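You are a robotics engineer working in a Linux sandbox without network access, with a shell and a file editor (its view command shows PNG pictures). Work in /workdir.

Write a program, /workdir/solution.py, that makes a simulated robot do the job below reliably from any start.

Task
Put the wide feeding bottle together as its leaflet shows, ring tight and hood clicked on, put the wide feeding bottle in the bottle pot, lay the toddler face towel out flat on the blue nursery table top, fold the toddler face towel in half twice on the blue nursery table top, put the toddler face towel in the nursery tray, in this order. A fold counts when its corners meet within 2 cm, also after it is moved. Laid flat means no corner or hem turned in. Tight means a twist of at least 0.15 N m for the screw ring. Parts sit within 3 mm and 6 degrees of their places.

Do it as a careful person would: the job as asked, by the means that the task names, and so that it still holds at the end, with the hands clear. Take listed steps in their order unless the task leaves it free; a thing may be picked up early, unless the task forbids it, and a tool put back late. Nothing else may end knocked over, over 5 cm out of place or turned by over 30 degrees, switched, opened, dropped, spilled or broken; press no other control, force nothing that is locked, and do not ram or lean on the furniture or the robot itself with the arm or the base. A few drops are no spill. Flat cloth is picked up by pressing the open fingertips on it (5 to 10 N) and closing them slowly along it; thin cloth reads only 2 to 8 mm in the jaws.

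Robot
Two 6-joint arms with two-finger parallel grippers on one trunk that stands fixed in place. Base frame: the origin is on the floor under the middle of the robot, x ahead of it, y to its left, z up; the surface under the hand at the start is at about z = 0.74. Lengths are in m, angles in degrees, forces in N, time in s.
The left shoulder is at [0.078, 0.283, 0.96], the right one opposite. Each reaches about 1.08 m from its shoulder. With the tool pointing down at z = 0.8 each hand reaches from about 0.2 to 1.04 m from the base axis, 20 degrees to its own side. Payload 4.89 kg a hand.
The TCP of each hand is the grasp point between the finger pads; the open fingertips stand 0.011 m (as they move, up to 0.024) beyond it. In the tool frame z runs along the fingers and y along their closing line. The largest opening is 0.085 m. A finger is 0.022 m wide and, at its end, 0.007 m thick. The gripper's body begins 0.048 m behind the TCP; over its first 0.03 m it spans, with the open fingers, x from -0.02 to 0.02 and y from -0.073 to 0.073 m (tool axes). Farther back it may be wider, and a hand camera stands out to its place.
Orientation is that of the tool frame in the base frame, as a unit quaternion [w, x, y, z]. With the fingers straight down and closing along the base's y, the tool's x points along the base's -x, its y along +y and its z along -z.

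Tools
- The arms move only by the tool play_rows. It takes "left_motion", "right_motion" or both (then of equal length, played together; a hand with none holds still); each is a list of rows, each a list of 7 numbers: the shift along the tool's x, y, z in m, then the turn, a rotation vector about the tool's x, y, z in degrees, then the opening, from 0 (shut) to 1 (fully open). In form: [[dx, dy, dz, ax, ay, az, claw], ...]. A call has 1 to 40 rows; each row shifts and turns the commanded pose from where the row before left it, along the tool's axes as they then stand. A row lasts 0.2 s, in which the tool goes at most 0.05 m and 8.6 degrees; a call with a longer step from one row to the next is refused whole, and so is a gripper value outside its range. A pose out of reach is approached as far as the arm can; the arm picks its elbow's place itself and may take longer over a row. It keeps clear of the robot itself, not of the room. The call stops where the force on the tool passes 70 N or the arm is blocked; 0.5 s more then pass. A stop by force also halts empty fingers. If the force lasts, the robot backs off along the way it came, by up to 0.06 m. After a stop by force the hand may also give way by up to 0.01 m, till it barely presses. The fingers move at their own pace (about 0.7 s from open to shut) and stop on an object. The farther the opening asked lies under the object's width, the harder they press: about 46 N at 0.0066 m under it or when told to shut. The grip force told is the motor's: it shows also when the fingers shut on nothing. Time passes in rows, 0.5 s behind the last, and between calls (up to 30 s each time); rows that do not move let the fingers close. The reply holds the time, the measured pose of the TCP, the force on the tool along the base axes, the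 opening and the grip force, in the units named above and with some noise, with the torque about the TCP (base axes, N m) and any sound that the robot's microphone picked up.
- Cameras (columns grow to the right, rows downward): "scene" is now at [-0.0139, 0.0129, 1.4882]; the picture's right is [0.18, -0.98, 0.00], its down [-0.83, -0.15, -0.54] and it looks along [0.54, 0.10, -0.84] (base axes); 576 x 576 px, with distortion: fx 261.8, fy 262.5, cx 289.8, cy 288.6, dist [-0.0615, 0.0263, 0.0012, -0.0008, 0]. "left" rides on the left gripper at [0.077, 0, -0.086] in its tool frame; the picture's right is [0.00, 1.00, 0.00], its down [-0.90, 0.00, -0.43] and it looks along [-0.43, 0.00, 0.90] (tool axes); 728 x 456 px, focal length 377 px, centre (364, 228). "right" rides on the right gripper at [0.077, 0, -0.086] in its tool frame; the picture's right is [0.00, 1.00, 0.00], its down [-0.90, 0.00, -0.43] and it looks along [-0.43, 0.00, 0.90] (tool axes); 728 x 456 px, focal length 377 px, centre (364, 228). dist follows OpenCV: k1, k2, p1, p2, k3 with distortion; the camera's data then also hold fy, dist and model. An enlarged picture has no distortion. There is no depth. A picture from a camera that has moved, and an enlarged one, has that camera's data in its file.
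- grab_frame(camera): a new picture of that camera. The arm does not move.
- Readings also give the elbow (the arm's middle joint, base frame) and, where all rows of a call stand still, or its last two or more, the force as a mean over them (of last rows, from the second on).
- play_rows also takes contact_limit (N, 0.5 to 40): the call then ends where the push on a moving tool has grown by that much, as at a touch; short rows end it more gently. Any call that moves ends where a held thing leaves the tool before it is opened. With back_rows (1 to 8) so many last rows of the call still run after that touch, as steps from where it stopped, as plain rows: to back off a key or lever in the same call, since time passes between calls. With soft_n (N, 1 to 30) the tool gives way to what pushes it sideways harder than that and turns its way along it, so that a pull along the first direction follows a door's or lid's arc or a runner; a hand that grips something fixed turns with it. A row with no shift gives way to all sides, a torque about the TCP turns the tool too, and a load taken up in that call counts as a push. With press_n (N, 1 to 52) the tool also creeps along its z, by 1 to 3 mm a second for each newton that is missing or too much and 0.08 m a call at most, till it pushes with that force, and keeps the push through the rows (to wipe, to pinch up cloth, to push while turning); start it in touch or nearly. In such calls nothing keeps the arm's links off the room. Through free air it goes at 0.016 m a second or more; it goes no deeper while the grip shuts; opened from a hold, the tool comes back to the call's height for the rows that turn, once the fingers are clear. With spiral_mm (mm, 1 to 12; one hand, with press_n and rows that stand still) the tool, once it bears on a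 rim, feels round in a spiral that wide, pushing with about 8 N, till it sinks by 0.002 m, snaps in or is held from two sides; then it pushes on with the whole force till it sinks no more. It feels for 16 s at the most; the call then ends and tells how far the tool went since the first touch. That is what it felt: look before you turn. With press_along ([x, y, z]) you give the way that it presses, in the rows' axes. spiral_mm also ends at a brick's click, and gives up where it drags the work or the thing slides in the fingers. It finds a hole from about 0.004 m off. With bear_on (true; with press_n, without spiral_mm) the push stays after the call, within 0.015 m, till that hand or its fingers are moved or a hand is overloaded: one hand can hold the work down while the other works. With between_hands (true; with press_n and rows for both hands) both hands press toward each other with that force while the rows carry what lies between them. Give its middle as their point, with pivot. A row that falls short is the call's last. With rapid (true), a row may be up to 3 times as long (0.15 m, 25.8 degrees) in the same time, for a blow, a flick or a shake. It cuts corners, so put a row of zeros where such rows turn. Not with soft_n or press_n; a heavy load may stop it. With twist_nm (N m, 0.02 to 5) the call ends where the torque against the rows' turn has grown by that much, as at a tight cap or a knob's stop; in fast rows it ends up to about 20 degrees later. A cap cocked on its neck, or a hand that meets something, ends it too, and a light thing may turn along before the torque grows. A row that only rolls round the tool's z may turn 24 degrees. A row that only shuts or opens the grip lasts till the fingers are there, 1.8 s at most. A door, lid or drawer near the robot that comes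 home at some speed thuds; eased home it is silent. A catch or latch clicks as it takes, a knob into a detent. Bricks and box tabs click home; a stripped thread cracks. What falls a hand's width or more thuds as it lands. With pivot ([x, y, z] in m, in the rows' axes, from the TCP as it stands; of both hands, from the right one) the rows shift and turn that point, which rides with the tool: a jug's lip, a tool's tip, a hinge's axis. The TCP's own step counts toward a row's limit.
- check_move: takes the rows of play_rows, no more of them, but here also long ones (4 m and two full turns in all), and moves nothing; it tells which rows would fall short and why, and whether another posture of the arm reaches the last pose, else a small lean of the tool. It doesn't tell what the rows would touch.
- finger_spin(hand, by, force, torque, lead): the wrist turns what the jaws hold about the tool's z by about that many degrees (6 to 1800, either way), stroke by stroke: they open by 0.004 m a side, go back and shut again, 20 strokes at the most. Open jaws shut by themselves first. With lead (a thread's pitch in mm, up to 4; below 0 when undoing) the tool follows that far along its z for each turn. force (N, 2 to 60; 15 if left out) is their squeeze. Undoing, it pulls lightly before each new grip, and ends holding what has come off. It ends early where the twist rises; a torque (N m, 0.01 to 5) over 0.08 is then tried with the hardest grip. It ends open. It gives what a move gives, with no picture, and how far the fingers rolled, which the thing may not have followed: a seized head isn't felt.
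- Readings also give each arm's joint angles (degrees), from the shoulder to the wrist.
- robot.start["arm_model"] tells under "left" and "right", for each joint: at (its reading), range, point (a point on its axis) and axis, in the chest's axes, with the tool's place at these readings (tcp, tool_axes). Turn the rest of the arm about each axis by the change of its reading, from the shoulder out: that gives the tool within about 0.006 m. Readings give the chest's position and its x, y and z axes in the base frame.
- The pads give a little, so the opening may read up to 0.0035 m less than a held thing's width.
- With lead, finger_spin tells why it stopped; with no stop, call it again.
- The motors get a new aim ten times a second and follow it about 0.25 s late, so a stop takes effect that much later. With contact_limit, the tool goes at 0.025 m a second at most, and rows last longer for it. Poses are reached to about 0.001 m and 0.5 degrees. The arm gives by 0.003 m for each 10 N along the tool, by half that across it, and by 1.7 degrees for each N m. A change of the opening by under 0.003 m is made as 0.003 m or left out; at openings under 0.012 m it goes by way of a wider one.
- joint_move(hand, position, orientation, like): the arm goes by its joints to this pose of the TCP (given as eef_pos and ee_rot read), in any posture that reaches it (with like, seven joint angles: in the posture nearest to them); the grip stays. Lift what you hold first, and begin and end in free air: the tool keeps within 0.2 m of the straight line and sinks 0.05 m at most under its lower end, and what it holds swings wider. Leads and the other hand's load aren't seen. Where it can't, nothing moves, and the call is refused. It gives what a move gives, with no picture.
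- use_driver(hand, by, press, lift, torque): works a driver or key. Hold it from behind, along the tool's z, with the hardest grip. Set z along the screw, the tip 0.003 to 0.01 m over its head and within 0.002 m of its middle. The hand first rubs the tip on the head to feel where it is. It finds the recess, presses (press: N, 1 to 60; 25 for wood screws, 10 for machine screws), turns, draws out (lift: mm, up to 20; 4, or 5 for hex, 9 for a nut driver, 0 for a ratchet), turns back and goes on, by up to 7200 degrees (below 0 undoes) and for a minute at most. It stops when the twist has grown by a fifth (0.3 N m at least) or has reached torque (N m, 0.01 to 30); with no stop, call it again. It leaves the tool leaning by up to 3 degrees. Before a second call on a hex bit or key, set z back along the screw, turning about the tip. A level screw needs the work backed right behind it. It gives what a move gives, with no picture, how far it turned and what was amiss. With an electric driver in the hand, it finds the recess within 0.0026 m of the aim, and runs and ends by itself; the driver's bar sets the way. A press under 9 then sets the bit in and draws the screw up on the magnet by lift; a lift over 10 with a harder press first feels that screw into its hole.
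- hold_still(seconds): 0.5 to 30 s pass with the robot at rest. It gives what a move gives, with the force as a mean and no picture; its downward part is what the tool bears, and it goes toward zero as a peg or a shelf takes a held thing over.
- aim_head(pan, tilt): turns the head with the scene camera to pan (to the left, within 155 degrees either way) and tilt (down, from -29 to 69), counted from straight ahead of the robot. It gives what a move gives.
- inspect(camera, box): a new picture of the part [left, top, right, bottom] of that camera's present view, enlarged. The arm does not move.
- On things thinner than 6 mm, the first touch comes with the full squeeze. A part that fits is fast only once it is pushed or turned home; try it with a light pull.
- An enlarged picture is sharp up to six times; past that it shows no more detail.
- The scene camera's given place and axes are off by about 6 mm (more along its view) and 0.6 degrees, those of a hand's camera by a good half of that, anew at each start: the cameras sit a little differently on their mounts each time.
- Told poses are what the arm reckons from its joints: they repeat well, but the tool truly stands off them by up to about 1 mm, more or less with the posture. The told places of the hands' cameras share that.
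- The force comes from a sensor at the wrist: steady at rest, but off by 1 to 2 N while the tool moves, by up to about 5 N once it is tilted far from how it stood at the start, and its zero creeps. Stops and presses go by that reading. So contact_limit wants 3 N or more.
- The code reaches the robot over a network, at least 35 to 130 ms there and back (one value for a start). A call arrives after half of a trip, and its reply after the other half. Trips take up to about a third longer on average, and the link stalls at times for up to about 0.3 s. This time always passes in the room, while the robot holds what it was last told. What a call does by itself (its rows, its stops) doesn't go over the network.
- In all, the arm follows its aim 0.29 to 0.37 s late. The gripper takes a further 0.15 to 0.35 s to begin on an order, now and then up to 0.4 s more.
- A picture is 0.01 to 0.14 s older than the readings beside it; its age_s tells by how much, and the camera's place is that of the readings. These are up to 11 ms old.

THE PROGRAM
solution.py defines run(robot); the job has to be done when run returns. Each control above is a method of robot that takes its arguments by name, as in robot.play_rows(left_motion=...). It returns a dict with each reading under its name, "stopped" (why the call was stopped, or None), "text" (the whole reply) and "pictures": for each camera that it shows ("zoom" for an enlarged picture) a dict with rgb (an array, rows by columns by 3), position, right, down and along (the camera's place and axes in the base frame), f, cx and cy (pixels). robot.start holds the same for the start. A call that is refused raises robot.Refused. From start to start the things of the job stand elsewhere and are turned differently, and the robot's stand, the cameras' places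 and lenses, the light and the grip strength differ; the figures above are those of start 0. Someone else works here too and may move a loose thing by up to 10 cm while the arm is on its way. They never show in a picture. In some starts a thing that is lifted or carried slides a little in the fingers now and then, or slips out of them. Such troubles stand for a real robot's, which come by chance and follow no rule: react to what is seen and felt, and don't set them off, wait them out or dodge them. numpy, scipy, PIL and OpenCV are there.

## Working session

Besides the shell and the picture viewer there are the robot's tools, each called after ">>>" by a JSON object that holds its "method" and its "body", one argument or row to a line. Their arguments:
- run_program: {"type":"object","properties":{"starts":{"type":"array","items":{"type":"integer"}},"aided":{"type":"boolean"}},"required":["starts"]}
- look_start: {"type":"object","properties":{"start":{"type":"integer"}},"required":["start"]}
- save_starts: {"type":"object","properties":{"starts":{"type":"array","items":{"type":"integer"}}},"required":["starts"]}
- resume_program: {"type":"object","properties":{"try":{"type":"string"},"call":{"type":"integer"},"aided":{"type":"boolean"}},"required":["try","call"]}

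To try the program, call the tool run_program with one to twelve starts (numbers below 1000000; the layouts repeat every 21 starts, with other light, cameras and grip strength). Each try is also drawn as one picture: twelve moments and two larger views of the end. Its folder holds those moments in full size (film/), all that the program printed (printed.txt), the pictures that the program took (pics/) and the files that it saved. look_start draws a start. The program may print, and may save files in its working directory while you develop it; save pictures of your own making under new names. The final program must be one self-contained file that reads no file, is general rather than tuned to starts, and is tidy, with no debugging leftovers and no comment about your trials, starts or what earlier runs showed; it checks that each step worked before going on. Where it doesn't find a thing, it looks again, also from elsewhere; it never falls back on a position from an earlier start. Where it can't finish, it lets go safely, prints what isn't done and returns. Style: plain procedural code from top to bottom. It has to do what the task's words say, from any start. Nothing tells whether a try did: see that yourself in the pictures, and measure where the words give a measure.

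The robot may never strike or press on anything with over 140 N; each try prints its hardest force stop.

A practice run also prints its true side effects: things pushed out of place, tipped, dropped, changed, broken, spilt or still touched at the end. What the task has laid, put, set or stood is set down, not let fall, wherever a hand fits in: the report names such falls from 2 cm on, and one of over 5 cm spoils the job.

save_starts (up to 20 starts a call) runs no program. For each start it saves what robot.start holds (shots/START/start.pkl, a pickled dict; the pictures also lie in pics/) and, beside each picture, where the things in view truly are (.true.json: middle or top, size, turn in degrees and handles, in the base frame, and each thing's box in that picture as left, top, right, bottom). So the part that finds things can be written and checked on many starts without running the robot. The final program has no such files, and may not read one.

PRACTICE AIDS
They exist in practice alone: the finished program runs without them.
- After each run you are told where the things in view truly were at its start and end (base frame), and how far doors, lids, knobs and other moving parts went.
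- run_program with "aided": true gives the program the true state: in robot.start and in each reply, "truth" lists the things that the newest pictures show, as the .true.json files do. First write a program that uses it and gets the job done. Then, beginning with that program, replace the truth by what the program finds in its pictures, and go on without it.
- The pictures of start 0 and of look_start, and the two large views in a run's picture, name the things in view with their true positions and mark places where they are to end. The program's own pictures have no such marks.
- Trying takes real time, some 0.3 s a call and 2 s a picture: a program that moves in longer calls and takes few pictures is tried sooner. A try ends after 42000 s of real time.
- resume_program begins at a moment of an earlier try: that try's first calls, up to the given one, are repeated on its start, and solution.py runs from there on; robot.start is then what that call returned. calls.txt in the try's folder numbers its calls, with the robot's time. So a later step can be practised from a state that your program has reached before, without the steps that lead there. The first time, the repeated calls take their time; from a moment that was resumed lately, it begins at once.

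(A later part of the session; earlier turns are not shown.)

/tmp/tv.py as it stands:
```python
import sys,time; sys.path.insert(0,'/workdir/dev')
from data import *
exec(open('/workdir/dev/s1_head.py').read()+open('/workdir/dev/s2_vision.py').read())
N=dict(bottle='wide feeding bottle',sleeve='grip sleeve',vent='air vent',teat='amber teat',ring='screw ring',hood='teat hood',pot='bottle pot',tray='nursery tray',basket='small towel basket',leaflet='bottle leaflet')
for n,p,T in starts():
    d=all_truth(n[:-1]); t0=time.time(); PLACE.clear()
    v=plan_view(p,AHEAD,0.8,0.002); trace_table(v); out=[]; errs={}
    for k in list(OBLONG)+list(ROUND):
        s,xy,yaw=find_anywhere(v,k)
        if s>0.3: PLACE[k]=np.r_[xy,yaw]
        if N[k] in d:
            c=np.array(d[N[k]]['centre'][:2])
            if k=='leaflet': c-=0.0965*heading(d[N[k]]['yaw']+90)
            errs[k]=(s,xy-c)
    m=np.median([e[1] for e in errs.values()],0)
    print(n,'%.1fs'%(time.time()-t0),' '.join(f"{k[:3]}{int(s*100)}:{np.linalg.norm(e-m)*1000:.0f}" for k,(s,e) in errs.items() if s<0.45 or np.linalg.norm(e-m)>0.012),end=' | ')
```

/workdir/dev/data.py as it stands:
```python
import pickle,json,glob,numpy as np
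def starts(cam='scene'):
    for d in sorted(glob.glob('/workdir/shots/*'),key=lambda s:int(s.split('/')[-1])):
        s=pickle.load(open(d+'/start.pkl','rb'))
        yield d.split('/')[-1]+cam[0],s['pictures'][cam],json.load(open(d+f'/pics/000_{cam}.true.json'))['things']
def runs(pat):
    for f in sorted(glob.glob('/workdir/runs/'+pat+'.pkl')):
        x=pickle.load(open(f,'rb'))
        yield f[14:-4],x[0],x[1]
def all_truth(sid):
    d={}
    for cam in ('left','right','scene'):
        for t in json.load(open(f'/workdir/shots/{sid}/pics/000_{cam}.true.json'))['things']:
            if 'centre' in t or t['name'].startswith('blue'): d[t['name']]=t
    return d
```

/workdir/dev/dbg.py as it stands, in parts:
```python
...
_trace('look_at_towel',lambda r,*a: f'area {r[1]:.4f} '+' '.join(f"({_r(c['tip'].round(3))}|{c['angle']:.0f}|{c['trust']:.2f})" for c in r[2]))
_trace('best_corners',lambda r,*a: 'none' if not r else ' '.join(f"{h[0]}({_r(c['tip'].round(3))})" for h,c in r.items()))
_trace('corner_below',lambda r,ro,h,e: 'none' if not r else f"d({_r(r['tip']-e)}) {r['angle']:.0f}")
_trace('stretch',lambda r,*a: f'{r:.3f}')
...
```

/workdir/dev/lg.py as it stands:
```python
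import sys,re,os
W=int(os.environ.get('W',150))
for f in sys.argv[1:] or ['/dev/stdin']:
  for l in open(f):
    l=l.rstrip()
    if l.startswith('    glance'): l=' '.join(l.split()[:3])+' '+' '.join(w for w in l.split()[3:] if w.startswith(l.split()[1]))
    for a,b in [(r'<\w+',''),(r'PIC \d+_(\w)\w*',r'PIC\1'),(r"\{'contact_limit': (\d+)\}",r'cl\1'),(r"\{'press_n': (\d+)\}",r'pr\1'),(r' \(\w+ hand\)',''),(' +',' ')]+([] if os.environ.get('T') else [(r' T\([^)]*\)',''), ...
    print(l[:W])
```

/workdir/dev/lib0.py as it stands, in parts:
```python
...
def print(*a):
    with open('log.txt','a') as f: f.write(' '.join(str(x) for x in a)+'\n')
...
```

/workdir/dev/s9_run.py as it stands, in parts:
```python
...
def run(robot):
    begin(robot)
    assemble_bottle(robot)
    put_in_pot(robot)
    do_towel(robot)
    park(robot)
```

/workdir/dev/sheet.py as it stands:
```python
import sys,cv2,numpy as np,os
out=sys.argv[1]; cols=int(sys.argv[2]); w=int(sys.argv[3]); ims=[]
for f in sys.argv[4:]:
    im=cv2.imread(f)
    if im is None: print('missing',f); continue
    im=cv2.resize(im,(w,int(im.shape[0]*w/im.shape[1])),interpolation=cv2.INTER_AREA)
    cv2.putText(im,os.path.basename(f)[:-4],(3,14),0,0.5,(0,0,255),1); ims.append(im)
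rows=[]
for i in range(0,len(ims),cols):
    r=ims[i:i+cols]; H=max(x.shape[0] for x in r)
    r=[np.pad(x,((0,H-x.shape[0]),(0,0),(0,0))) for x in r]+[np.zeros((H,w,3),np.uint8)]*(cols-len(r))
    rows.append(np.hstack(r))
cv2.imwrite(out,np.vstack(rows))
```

```bash
cd /workdir; python3 - <<'E'
import glob,subprocess
for out,ss in (('/tmp/a.png',(0,13,3)),('/tmp/b.png',(6,9,18))):
    fs=[]
    for s in ss:
        l=sorted(glob.glob(f'runs/013_start{s}/*_s_look_at_towel_spread*.pkl'))[1::2][1:]
        fs+=l[:7]+['none']*(7-len(l))
    subprocess.run(['python3','dev/tv.py',out,'7','270']+fs)
E
```

```text
(no output)
```

View /tmp/a.png

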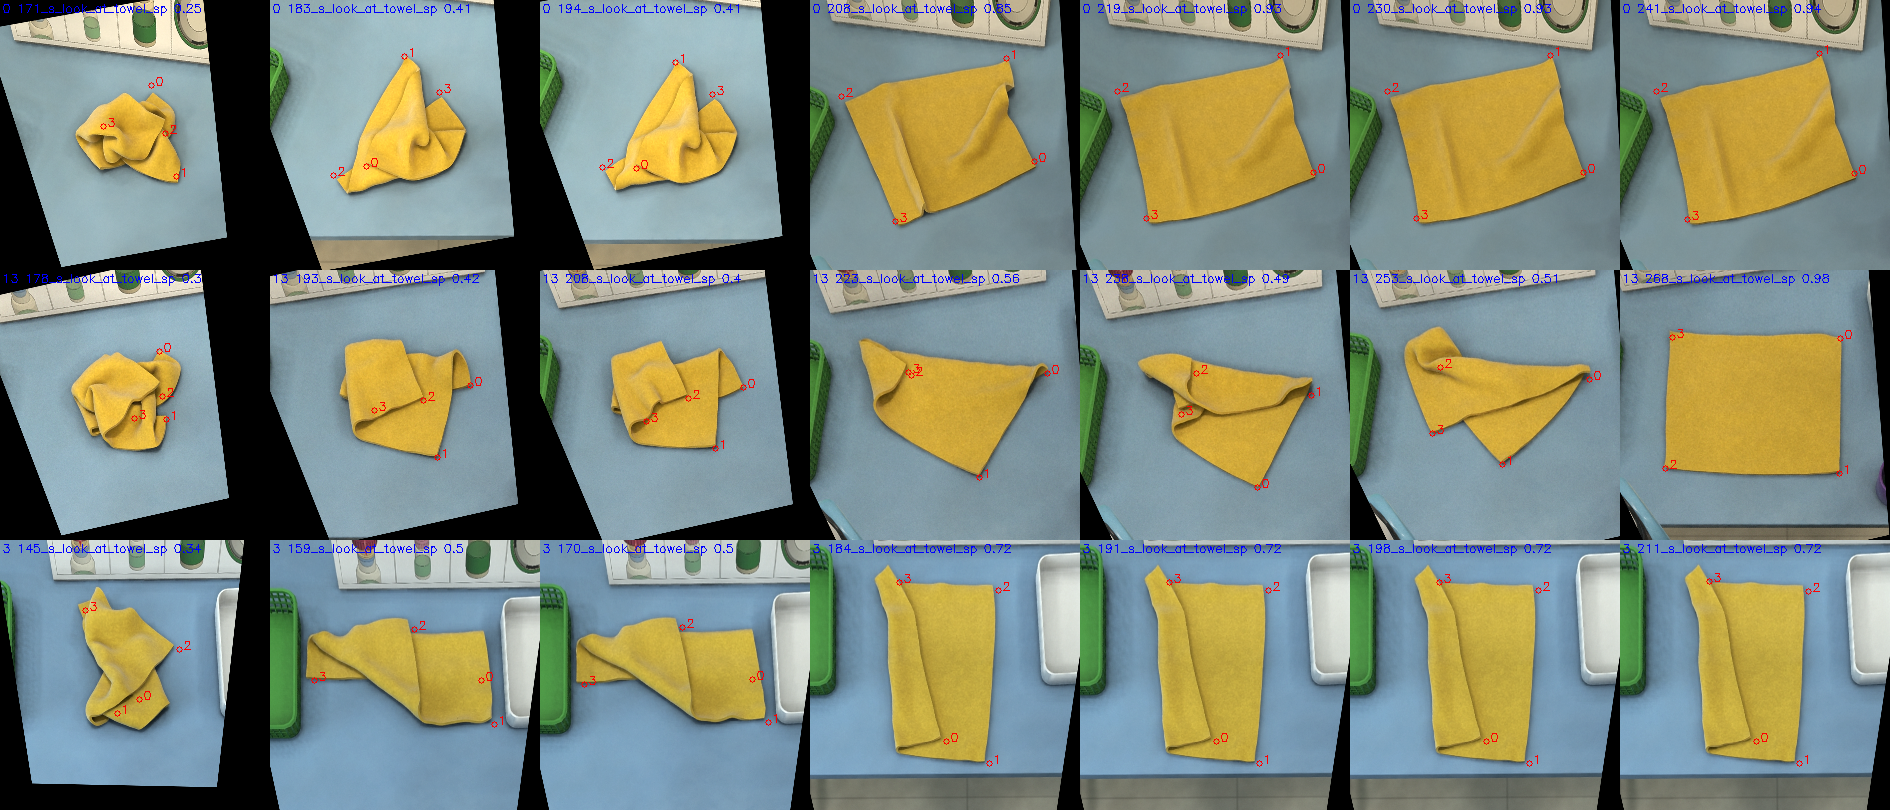

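View /tmp/b.png

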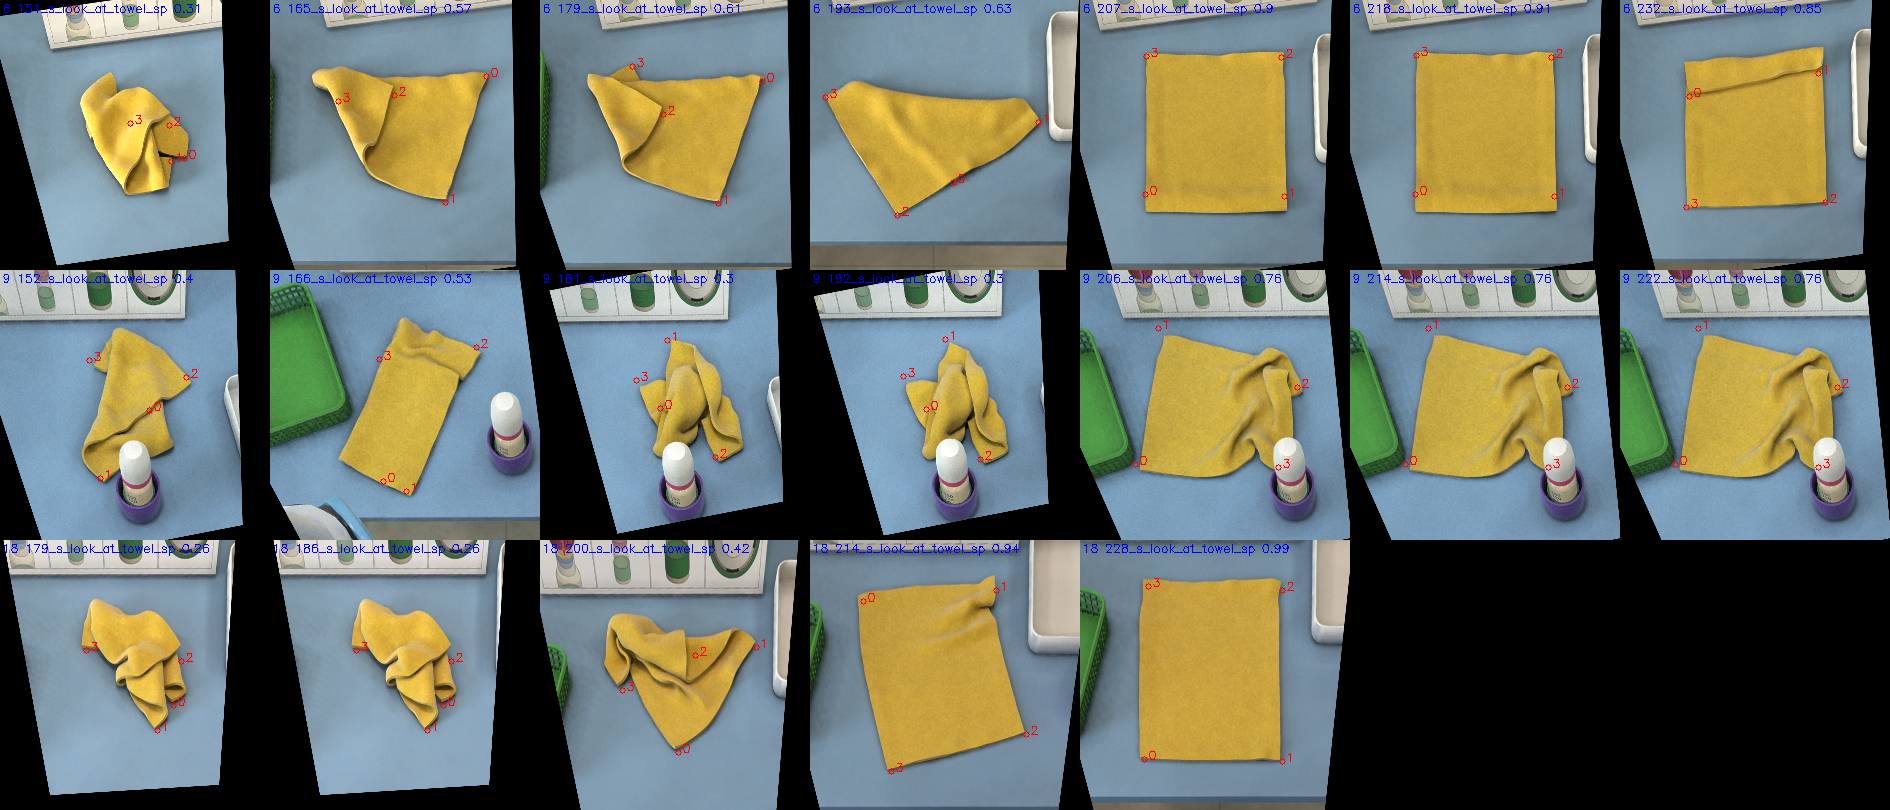

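```bash
cd /workdir; grep -n -A16 "^def pinch" dev/e4.py | head -40; T=1 W=200 python3 dev/lg.py runs/013_start0/log.txt | sed -n '/^#220/,/^#228/p;/^#197/,/^#201/p' | grep -v survey | cut -c1-190; for s in 3 6 9 18; do echo == $s; W=200 python3 dev/lg.py runs/013_start$s/log.txt | sed -n '/look_at_towel/,$p' | grep -E 'best_c|stretch |corner_below|pinch:1003|pinch:999|pinch:998' | cut -c1-130 | tr '\n' ' ' | sed 's/ best_corners/\nbest/g; s/corner_below//g; s/pinch:1003//g'; echo; done
```

```text
187:def pinch(robot,spots,w,f=7,name='pinch',top=0.772):
188-    together(robot,[{h:([*here(h)[:2],max(here(h)[2],0.87)],None) for h in spots},{h:([*s[0],0.87],down(s[1]),w) for h,s in spots.items()},{h:([*s[0],0.81],None) for h,s in spots.items()},{h:(None,None) for h in spots}])
189-    for h in spots: snap(robot,h,name+'_pre_'+h)
190-    hands(robot,{h:[([*s[0],top],None,None,0.02)] for h,s in spots.items()})
191-    n=8
192-    play(robot,{h:[[0,0,0,0,0,0,w/0.085]]*2+[[0,0,0,0,0,0,w/0.085*(1-(i+1)/n)] for i in range(n)]+[[0,0,0,0,0,0,0]] for h in spots},press_n=f)
193-    for h in spots: CL[h]=0.; show(h,f'pinched w={w}'); snap(robot,h,name+'_'+h)
194-    hands(robot,{h:[([*here(h)[:2],here(h)[2]+0.025],None,None,0.0125),(None,None),(None,None)] for h in spots})
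195-    for h in spots: sync(h)
196-    return all(S[h+'_opening']>0.0015 for h in spots)
197-def let_go(robot,hs,w,press):
198-    if press:
199-        n=5
200-        play(robot,{h:[[0,0,0,0,0,0,0]]*2+[[0,0,0,0,0,0,w/0.085*(i+1)/n] for i in range(n)] for h in hs},press_n=press)
201-        for h in hs: CL[h]=w/0.085; show(h,'opened')
202-    else: hands(robot,{h:[(None,None,w)] for h in hs})
203-    hands(robot,{h:[([*here(h)[:2],here(h)[2]+0.03],None,None,0.015),([*here(h)[:2],0.88],None)] for h in hs})
#197 PICl
 corner_below d(-7.3,7.6) 100
#198 PICr
 corner_below d(-13.3,-8.6) 98
#199 402s pinch:997 L(410.5,270.2,779.8) o65.2 F(0.1,-0.5,0.9) R(583.9,141.6,779.9) o64.8 F(0.7,0.4,0.8)
#200 412s pinch:1002 L(409.9,270,770.1) o2.8 F(-0.9,-0.9,7.1) T(1,9,0) R(584.3,141.9,767.4) o2.4 F(0,-0.2,7.1) T(-7,12,2) pr7
#201 414s pinch:1003 L(409.8,270.9,782.8) o2.8 F(-0.1,-0.2,0) R(584.3,141.8,779.5) o2.4 F(0.5,0.5,-0.1)
#220 462s hover:983 L(411.7,329.3,949.3) o65.6 F(-0.1,0.1,1) R(488.8,-48.2,951) o65.6 F(0.5,-0.3,0.4)
#221 465s hover:986 L(412.2,279.6,820.2) o65.6 F(0,-0.4,1.4) R(490,2.6,820) o65.6 F(0.1,0,0.5)
#222 PICl
 corner_below d(-7.7,8.2) 94
#223 PICr
 corner_below d(-2.5,1.4) 89
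#224 467s pinch:997 L(404.8,287.5,780) o65.6 F(-0.2,0.4,1) R(487.2,4.2,779.9) o65.6 F(0.3,0.2,0.5)
#225 476s pinch:1002 L(405.1,287.4,767.2) o0.0 F(-0.8,0.5,7) T(-2,-4,0) R(487.6,4.1,766.9) o0.0 F(-1.4,-0.4,7.4) T(-9,0,1) pr7
#226 477s pinch:1003 L(404.7,287.6,779.5) o0.0 F(-0.8,-0.5,0.3) R(486.7,3.7,779) o0.0 F(0.7,-0.4,-0.3)
#227 480s let_go:1008 L(404.5,287.6,926.1) o64.8 F(-0.8,-0.4,0) R(486.9,4.1,925.6) o64.8 F(0.9,0.5,-0.4)
#228 482s park:362 L(448.5,520,1061) o64.8 F(-0.2,0,0.6) R(448.3,-519.3,1060.5) o64.8 F(1.1,1.2,0.1)
== 3
#139 245s  L(494.5,338.6,789.6) o12.4 F0.2 
best l(669,96) r(478,-49)   d(6,-16.9) 81   d(-3.1,7.5) 102 #152 276s  L(654.8,68.2,788) o4.4 F0.2 R(484.8,-22.1,782.4) o7.2 F-0.1  stretch 0.265 
best l(546,234) r(466,-117)   d(-2,-17.6) 89   d(-4.5,7.8) 24 #166 309s  L(556.6,197.2,782.9) o0.0 F0.2 R(471.6,-89.1,779.9) o3.2 F-0.6 
best l(529,233) r(649,47)   d(-1,-17.1) 86   d(-12.9,4.2) 112 #177 334s  L(540.7,198.8,780) o4.0 F0.5 R(624.6,69,783.8) o4.4 F-0.1  stretch 0.181 
best l(675,146) r(637,-53)   none 
best l(675,146) r(302,-38)   none 
best r(302,-38) #207 395s  L(519.5,37.4,779.8) o0.0 F0.6 row 3: the held thing left the tool 
best l(676,147) r(637,-53)   none 
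== 6
#145 245s  L(529.8,426.8,794.7) o8.0 F-1 
best l(679,134) r(518,-10)   d(-19.4,-2.7) 78   d(0.8,-1.2) 93 #158 282s  L(625.8,134.4,785.6) o6.4 F-0.4 R(531.6,6.4,782.1) o6.4 F-0.3  stretch 0.286 
best l(630,273) r(637,-58)   d(-6.6,-0.1) 71   d(-0.9,-0.3) 51 #172 322s  L(626.6,235.9,790.2) o8.0 F-0.4 R(627.4,-27.3,778.7) o7.6 F-0.7  stretch 0.279 
best l(656,194) r(397,26)   d(4.5,-0.9) 82   d(-2.9,1) 98 #186 355s  L(639.4,195.6,778.7) o3.6 F-1.7 R(409.9,42.1,780.4) o4.0 F-0.9  stretch 0.426 
best l(557,264) r(330,127)   d(2.7,-0.2) 84   d(0.3,-0.5) 93 #200 396s  L(546.1,243.6,780.2) o4.0 F-1.3 R(352.7,124.7,780.2) o4.0 F-0.6  stretch 0.232 
best l(680,159) r(682,-103)   d(-0.8,0.2) 90   d(-5.4,2.6) 92 #214 428s  L(666.9,142.9,778.3) o0.0 F-0.3 R(664.3,-79.6,781.9) o2.8 F-1 
best l(378,161) r(379,-108)   d(2.8,0.7) 86   d(-3,2.2) 94 #225 451s  L(394.5,143.9,782.2) o5.6 F-0.7 R(387.4,-86.9,785.3) o8.0 F-0.7  stretch 0.235 
best l(378,155) r(387,-112)   d(2.3,1.3) 88   d(1.4,-0.7) 94 #239 493s  L(393.5,138.5,779.1) o3.6 F-0.6 R(398.2,-95,780.1) o2.8 F-1.1  stretch 0.236 
== 9
#146 279s  L(494.3,478.3,791.9) o10.8 F0.3 
best l(658,139) r(636,-23)   d(-1.9,-1.4) 135   d(-2.8,3.1) 89 #159 315s  L(685,133.6,792.3) o6.4 F-0.2 R(640.1,4.2,779.5) o3.2 F0.2  stretch 0.143 
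best l(326,270) r(600,136)   d(-2.9,1.1) 88   d(-5.3,-1.6) 88 #173 351s  L(344,274.7,781.1) o3.6 F0 R(584.9,153.4,779.3) o2.4 F-0.6 
best l(627,155) r(489,2)   d(0.9,0.9) 87   d(-4.6,4.7) 90 #188 395s  L(614.6,138.2,781) o0.0 F-0.4 R(505,6.2,781) o2.4 F-1.3 
best l(708,85) r(499,-23)   d(-7.2,-2.9) 93   d(-2.3,1.9) 110 #199 421s  L(679.7,69.1,779.9) o2.8 F0 R(511.1,-6.1,779.2) o6.4 F-1.1  stretch 0.228 
best l(463,369) r(527,78)   d(-1.7,0.4) 79   none 
best l(718,324) r(696,121)   d(3.6,1.8) 92   none 
best l(463,370) r(613,61)   d(-2.5,-0.1) 78   d(-8.5,0.3) 93 #229 485s  L(469.4,350,780) o4.0 F-0.4 R(601.8,82.6,783.7) o6.4 F-1  stretch 0.378 
== 18
#173 316s  L(655.2,368,793.6) o14.9 F-0.7 
best l(865,98) r(622,-17)   none 
best l(778,123) r(622,-17)   d(0.8,0.3) 87   d(2.2,2) 83 #193 359s  L(790.5,101.4,784.9) o9.1 F-0.8 R(653.1,-11.5,775.6) o6.5 F-0.6  stretch 0.242 
best l(620,33) r(826,-117)   d(0.1,2) 97   d(-7,3.2) 82 #207 395s  L(640.7,25.4,779.7) o4.1 F-0.7 R(811.3,-94.5,780.6) o6.0 F0.5  stretch 0.227 
best l(494,117) r(566,-144)   d(5.1,0.8) 89   d(0.9,4) 91 #221 430s  L(515.4,103.1,779.9) o4.1 F-0.6 R(572.3,-119.1,778.7) o3.1 F-0.3  stretch 0.236   d(6.7,0.5) 93   d(4.2,2.4) 87   d(-4.9,-3.3) 91   d(-9.3,5.7) 88 #239 464s  L(792.8,150.7,778.4) o4.1 F-0.7 R(787.6,-62.2,778.3) o3.1 F0.4 #250 487s  L(574.9,139.5,781.8) o4.3 F-0.3 #261 508s  R(572.8,100,793.9) o0.0 F-0.3 
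```

```bash
cd /workdir; W=200 python3 dev/lg.py runs/013_start18/log.txt | sed -n '/^#228/,$p' | grep -v -E 'survey|park|hover' | sed 's/ bottle.*towel/ towel/' | cut -c1-160; ls runs/013_start18/2[3-6]*.jpg | sed 's/.*\///' | tr '\n' ' '; grep -n "pinched w" runs/008_*/log.txt | sed 's/.*start//' | awk '{print}' | cut -c1-110 | head -5; cat runs/008_*/log.txt | grep -o "pinched w=[0-9.]*.*" | head -3
```

```text
#228 PICs
 look_at_towel area 0.0922 (493,-91|83|0.92) (836,-92|86|0.85) (839,170|90|0.90) (497,175|95|0.86)
#231 PICl
 corner_below d(6.7,0.5) 93
#232 PICr
 corner_below d(4.2,2.4) 87
#235 PICl
 corner_below d(-4.9,-3.3) 91
#236 PICr
 corner_below d(-9.3,5.7) 88
#237 459s pinch:997 L(822.4,150.4,773.4) o65.3 F-0.3 R(817.1,-65.2,771.6) o65.5 F0.2
#238 462s pinch:1002 L(794,149.9,768) o4.1 F7.8 R(788.7,-61.8,767.6) o3.1 F6.8 pr7
#239 464s pinch:1003 L(792.8,150.7,778.4) o4.1 F-0.7 R(787.6,-62.2,778.3) o3.1 F0.4
#240 469s swing_over:1173 L(528.8,155.1,775.6) o4.1 F2.5 R(525.1,-68.2,774.6) o3.1 F2.1
#241 473s let_go:1008 L(528.5,157.6,925.2) o49.7 F-0.7 R(524.7,-71.2,924.4) o49.7 F-0.4
#243 PICs towel (499,175,744) (492,-86,743) (496,-81,758) (502,173,761) open 0.51
#244 PICs
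 look_at_towel area 0.0456 (487,-88|86|0.12) (652,-90|93|0.75) (662,179|82|0.84) (494,174|97|0.07)
#247 PICl
#248 483s pinch:997 L(575.2,168.4,778.3) o65.5 F-0.5
#249 486s pinch:1002 L(575.7,139.4,769.9) o4.3 F7.8 pr7
#250 487s pinch:1003 L(574.9,139.5,781.8) o4.3 F-0.3
#251 491s swing_over:1173 L(572.1,-66.6,781.8) o4.3 F-0.1
#252 494s let_go:1008 L(572.2,-66.3,924.9) o50.4 F-0.6
#254 PICs towel (483,137,760) (489,-93,743) (493,-88,749) (503,-96,756) open 0.37
#255 PICs
 look_at_towel area 0.0326 (480,-93|100|0.07) (648,-98|91|0.68) (657,31|121|0.37) (488,141|49|0.41)
#258 PICr
#259 503s pinch:997 R(573.1,129.9,787.6) o65.5 F0.3
#260 506s pinch:1002 R(573,100,778.5) o0.0 F-0.2 pr7
#261 508s pinch:1003 R(572.8,100,793.9) o0.0 F-0.3
#262 511s let_go:1008 R(572.6,100.8,924.5) o64.8 F-0.4
#264 PICs
#265 PICs
 look_at_towel area 0.0323 (645,-98|93|0.65) (654,31|119|0.36) (486,141|50|0.35) (477,-92|96|0.08)
END wall 3332
231_l_corner_below_fold_lengthwise.jpg 232_r_corner_below_fold_lengthwise.jpg 235_l_corner_below_grip_corners.jpg 236_r_corner_below_grip_corners.jpg 243_s_look_at_towel_do_towel.jpg 244_s_look_at_towel_do_towel.jpg 247_l_fold_across_do_towel.jpg 254_s_look_at_towel_do_towel.jpg 255_s_look_at_towel_do_towel.jpg 258_r_put_in_tray_do_towel.jpg 264_s_look_at_towel_do_towel.jpg 265_s_look_at_towel_do_towel.jpg 10/log.txt:27:[73.6 w284] pinched w=0.06 left p=[0.6342, 0.335, 0.7858] yaw=0.1 F=[2.2, -0.3, 6.9] T=[0.12, 0.
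10/log.txt:40:[104.4 w647] pinched w=0.06 right p=[0.6839, -0.0666, 0.7723] yaw=127.5 F=[-0.9, -1.1, 7.0] T=[0
10/log.txt:54:[139.4 w1059] pinched w=0.06 left p=[0.5918, 0.2249, 0.7685] yaw=-110.4 F=[0.9, -0.8, 6.6] T=[0.
10/log.txt:55:[139.4 w1063] pinched w=0.06 right p=[0.5173, 0.0122, 0.7735] yaw=70.1 F=[-0.4, -0.7, 7.0] T=[0.
10/log.txt:78:[173.2 w1545] pinched w=0.06 left p=[0.4739, 0.1148, 0.7677] yaw=-90.0 F=[1.4, -1.4, 6.9] T=[0.0
pinched w=0.06 left p=[0.6342, 0.335, 0.7858] yaw=0.1 F=[2.2, -0.3, 6.9] T=[0.12, 0.08, -0.05] op=0.0086 gf=39.8 [0.75, -0.89, 5.23]  []
pinched w=0.06 right p=[0.6839, -0.0666, 0.7723] yaw=127.5 F=[-0.9, -1.1, 7.0] T=[0.03, 0.11, 0.01] op=0.0079 gf=7.7 [-0.99, -0.93, 6.67]  []
pinched w=0.06 left p=[0.5918, 0.2249, 0.7685] yaw=-110.4 F=[0.9, -0.8, 6.6] T=[0.09, -0.02, 0.02] op=0.0079 gf=5.4 [0.65, -0.84, 6.25]  []
```

```bash
cd /workdir; cat runs/008_*/log.txt | grep -o "pinched w=[0-9.]*.*" | sed -E 's/pinched w=([0-9.]*).*p=\[[^,]*,[^,]*, ([0-9.]*)\].*op=([0-9.]*).*/\1:\3/' | sort | awk -F: '{a[$1]=a[$1]" "int($2*10000)/10} END{for(k in a)print k,a[k]}'; d=runs/013_start18; python3 dev/sheet.py /tmp/a.png 3 620 $d/235_l*.jpg $d/244_s*.jpg $d/247_l*.jpg $d/255_s*.jpg $d/258_r*.jpg runs/013_start0/222_l*.jpg
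```

```text
0.06  4 4.1 4.4 4.7 4.7 4.7 4.7 6 6.1 6.1 6.4 6.5 6.7 6.8 6.8 6.8 6.8 6.9 6.9 7.1 7.1 7.2 7.2 7.2 7.2 7.2 7.6 7.6 7.6 7.6 7.6 7.9 7.9 7.9 7.9 7.9 7.9 8 8 8.1 8.3 8.5 8.6 8.7 9.1 9.7 9.7 10.3 10.3 10.8 10.8 11.2 11.5 12.9 14.9
0.07  0 4 4 4 4.3 4.3 4.3 4.9 5.9 5.9 6.5 6.8 7.2 7.2 7.7 7.9 8.1 8.1 8.4 8.5 8.7 8.8 9.5 26 26
0.075  0 4.3 4.5 4.5 4.7 5.6 5.7 6.7 8 8.4 8.4 9.2 9.2 9.9 9.9 10.9 11.5 13.6
0.078  0 9.5
```

View /tmp/a.png

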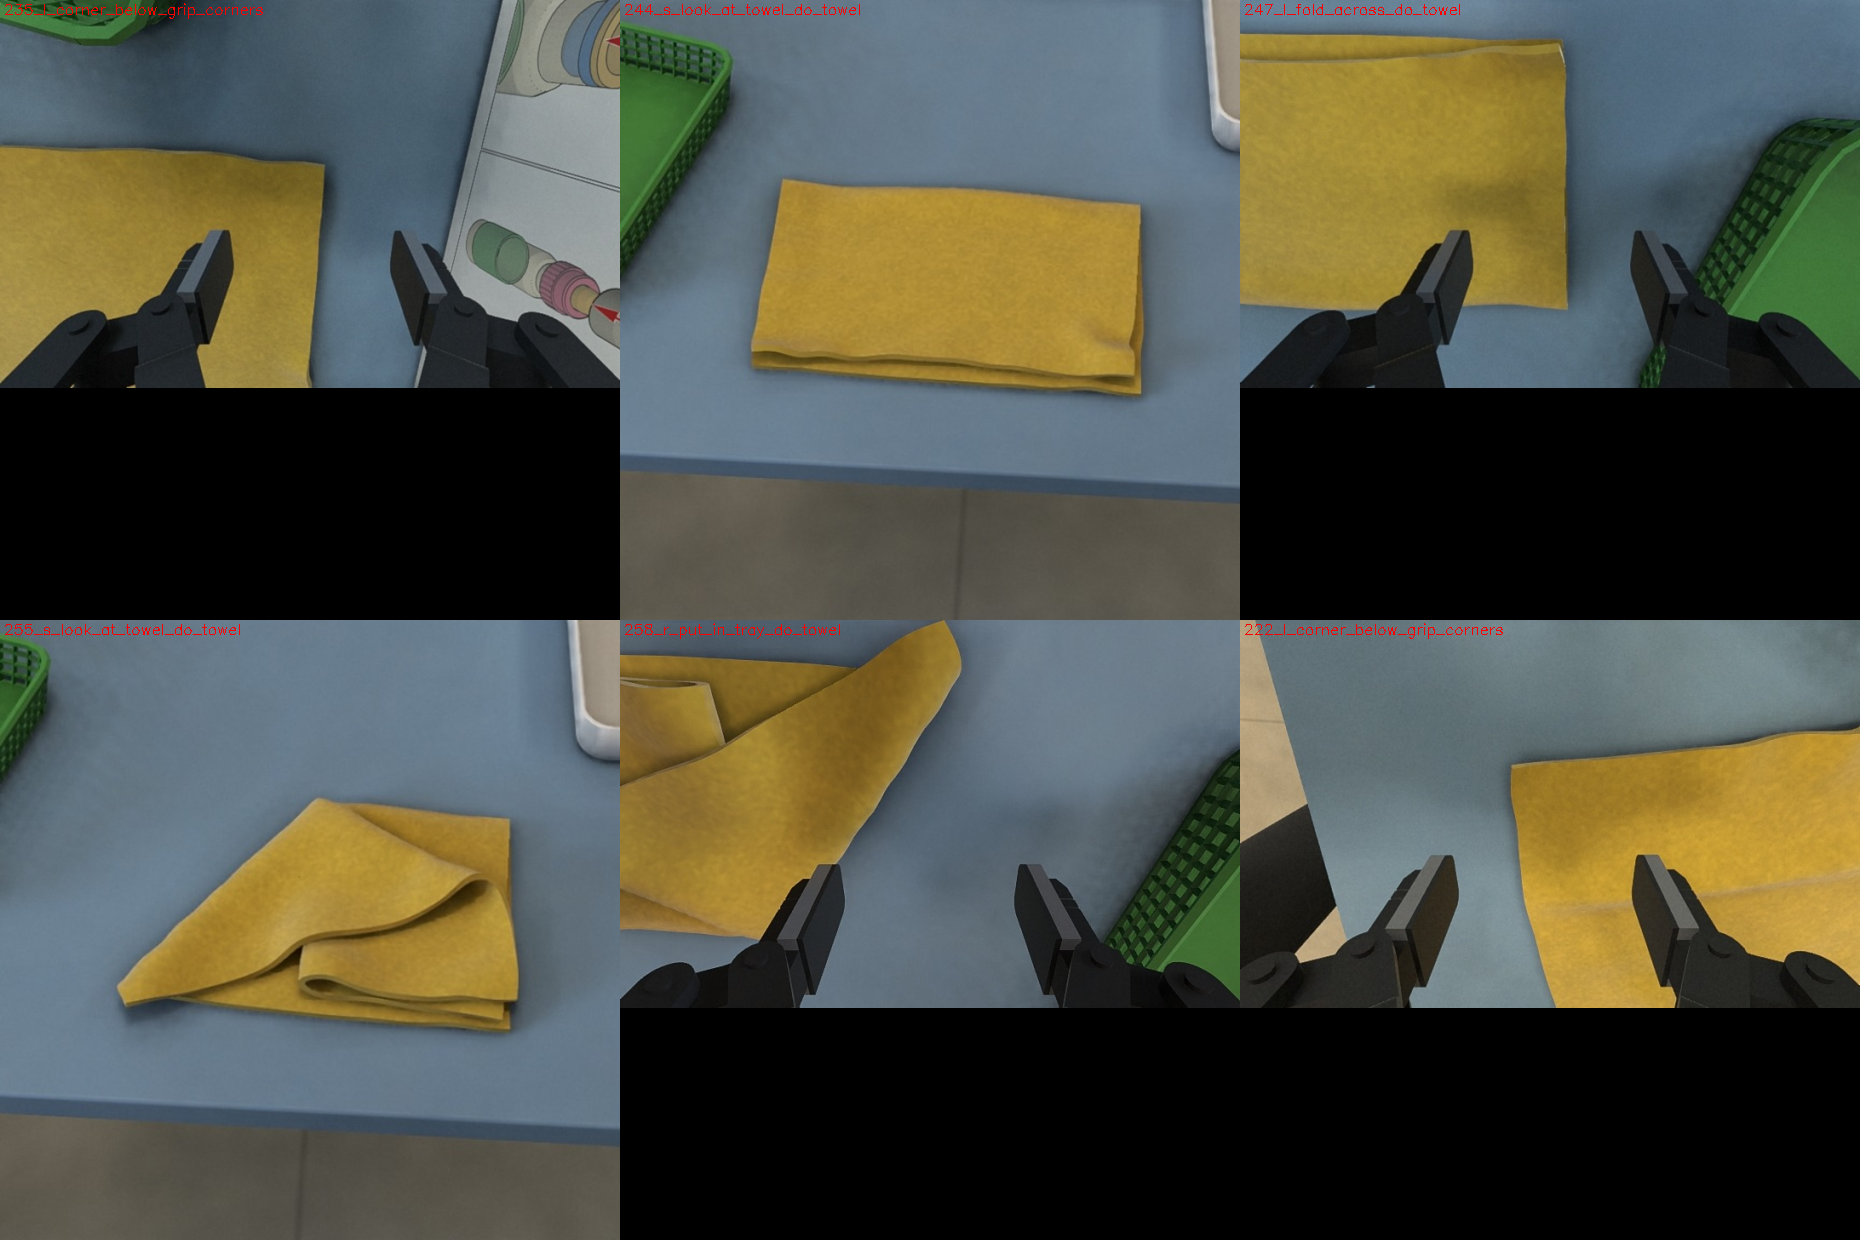

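```bash
cd /workdir
cat dev/data.py | head -30; python3 - <<'E'
import pickle,numpy as np,cv2,glob
ims=[]
for d in sorted(glob.glob('/workdir/shots/*/start.pkl')):
    s=pickle.load(open(d,'rb'))
    for h in('left','right'): ims.append(s['pictures'][h]['rgb'].astype(np.float32))
p=s['pictures']['left']; print({k:v for k,v in p.items() if k!='rgb'})
m=np.median(ims,0); 
def proj(P):
    r=np.array(P)-[.077,0,-.086]; z=r@[-.43,0,.9028]; return 364+377*r[...,1]/z,228+377*(r@[-.9028,0,-.43])/z
m=cv2.resize(np.clip(m*1.6,0,255).astype(np.uint8),None,fx=2,fy=2,interpolation=cv2.INTER_CUBIC)
for s in(-1,1):
  for x in(-.011,.011):
    for y in(.0426,.0496):
      for z in(.011,-.026):
        u,v=proj(np.array([x,s*y,z])); cv2.circle(m,(int(2*u),int(2*v)),3,(255,0,0),-1)
cv2.imwrite('/tmp/a.png',np.vstack([m[450:,:,::-1],cv2.resize(np.clip(ims[5]*1.6,0,255).astype(np.uint8),None,fx=2,fy=2)[450:,:,::-1]]))
E
```

```text
import pickle,json,glob,numpy as np
def starts(cam='scene'):
    for d in sorted(glob.glob('/workdir/shots/*'),key=lambda s:int(s.split('/')[-1])):
        s=pickle.load(open(d+'/start.pkl','rb'))
        yield d.split('/')[-1]+cam[0],s['pictures'][cam],json.load(open(d+f'/pics/000_{cam}.true.json'))['things']
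def runs(pat):
    for f in sorted(glob.glob('/workdir/runs/'+pat+'.pkl')):
        x=pickle.load(open(f,'rb'))
        yield f[14:-4],x[0],x[1]
def all_truth(sid):
    d={}
    for cam in ('left','right','scene'):
        for t in json.load(open(f'/workdir/shots/{sid}/pics/000_{cam}.true.json'))['things']:
            if 'centre' in t or t['name'].startswith('blue'): d[t['name']]=t
    return d
{'position': array([0.547 , 0.4258, 1.1438]), 'right': array([ 4.0e-04,  1.0e+00, -2.1e-03]), 'down': array([9.036e-01, 5.000e-04, 4.283e-01]), 'along': array([ 0.4283, -0.002 , -0.9036]), 'f': 376.9, 'cx': 364.0, 'cy': 228.0, 'age_s': 0.122}
```

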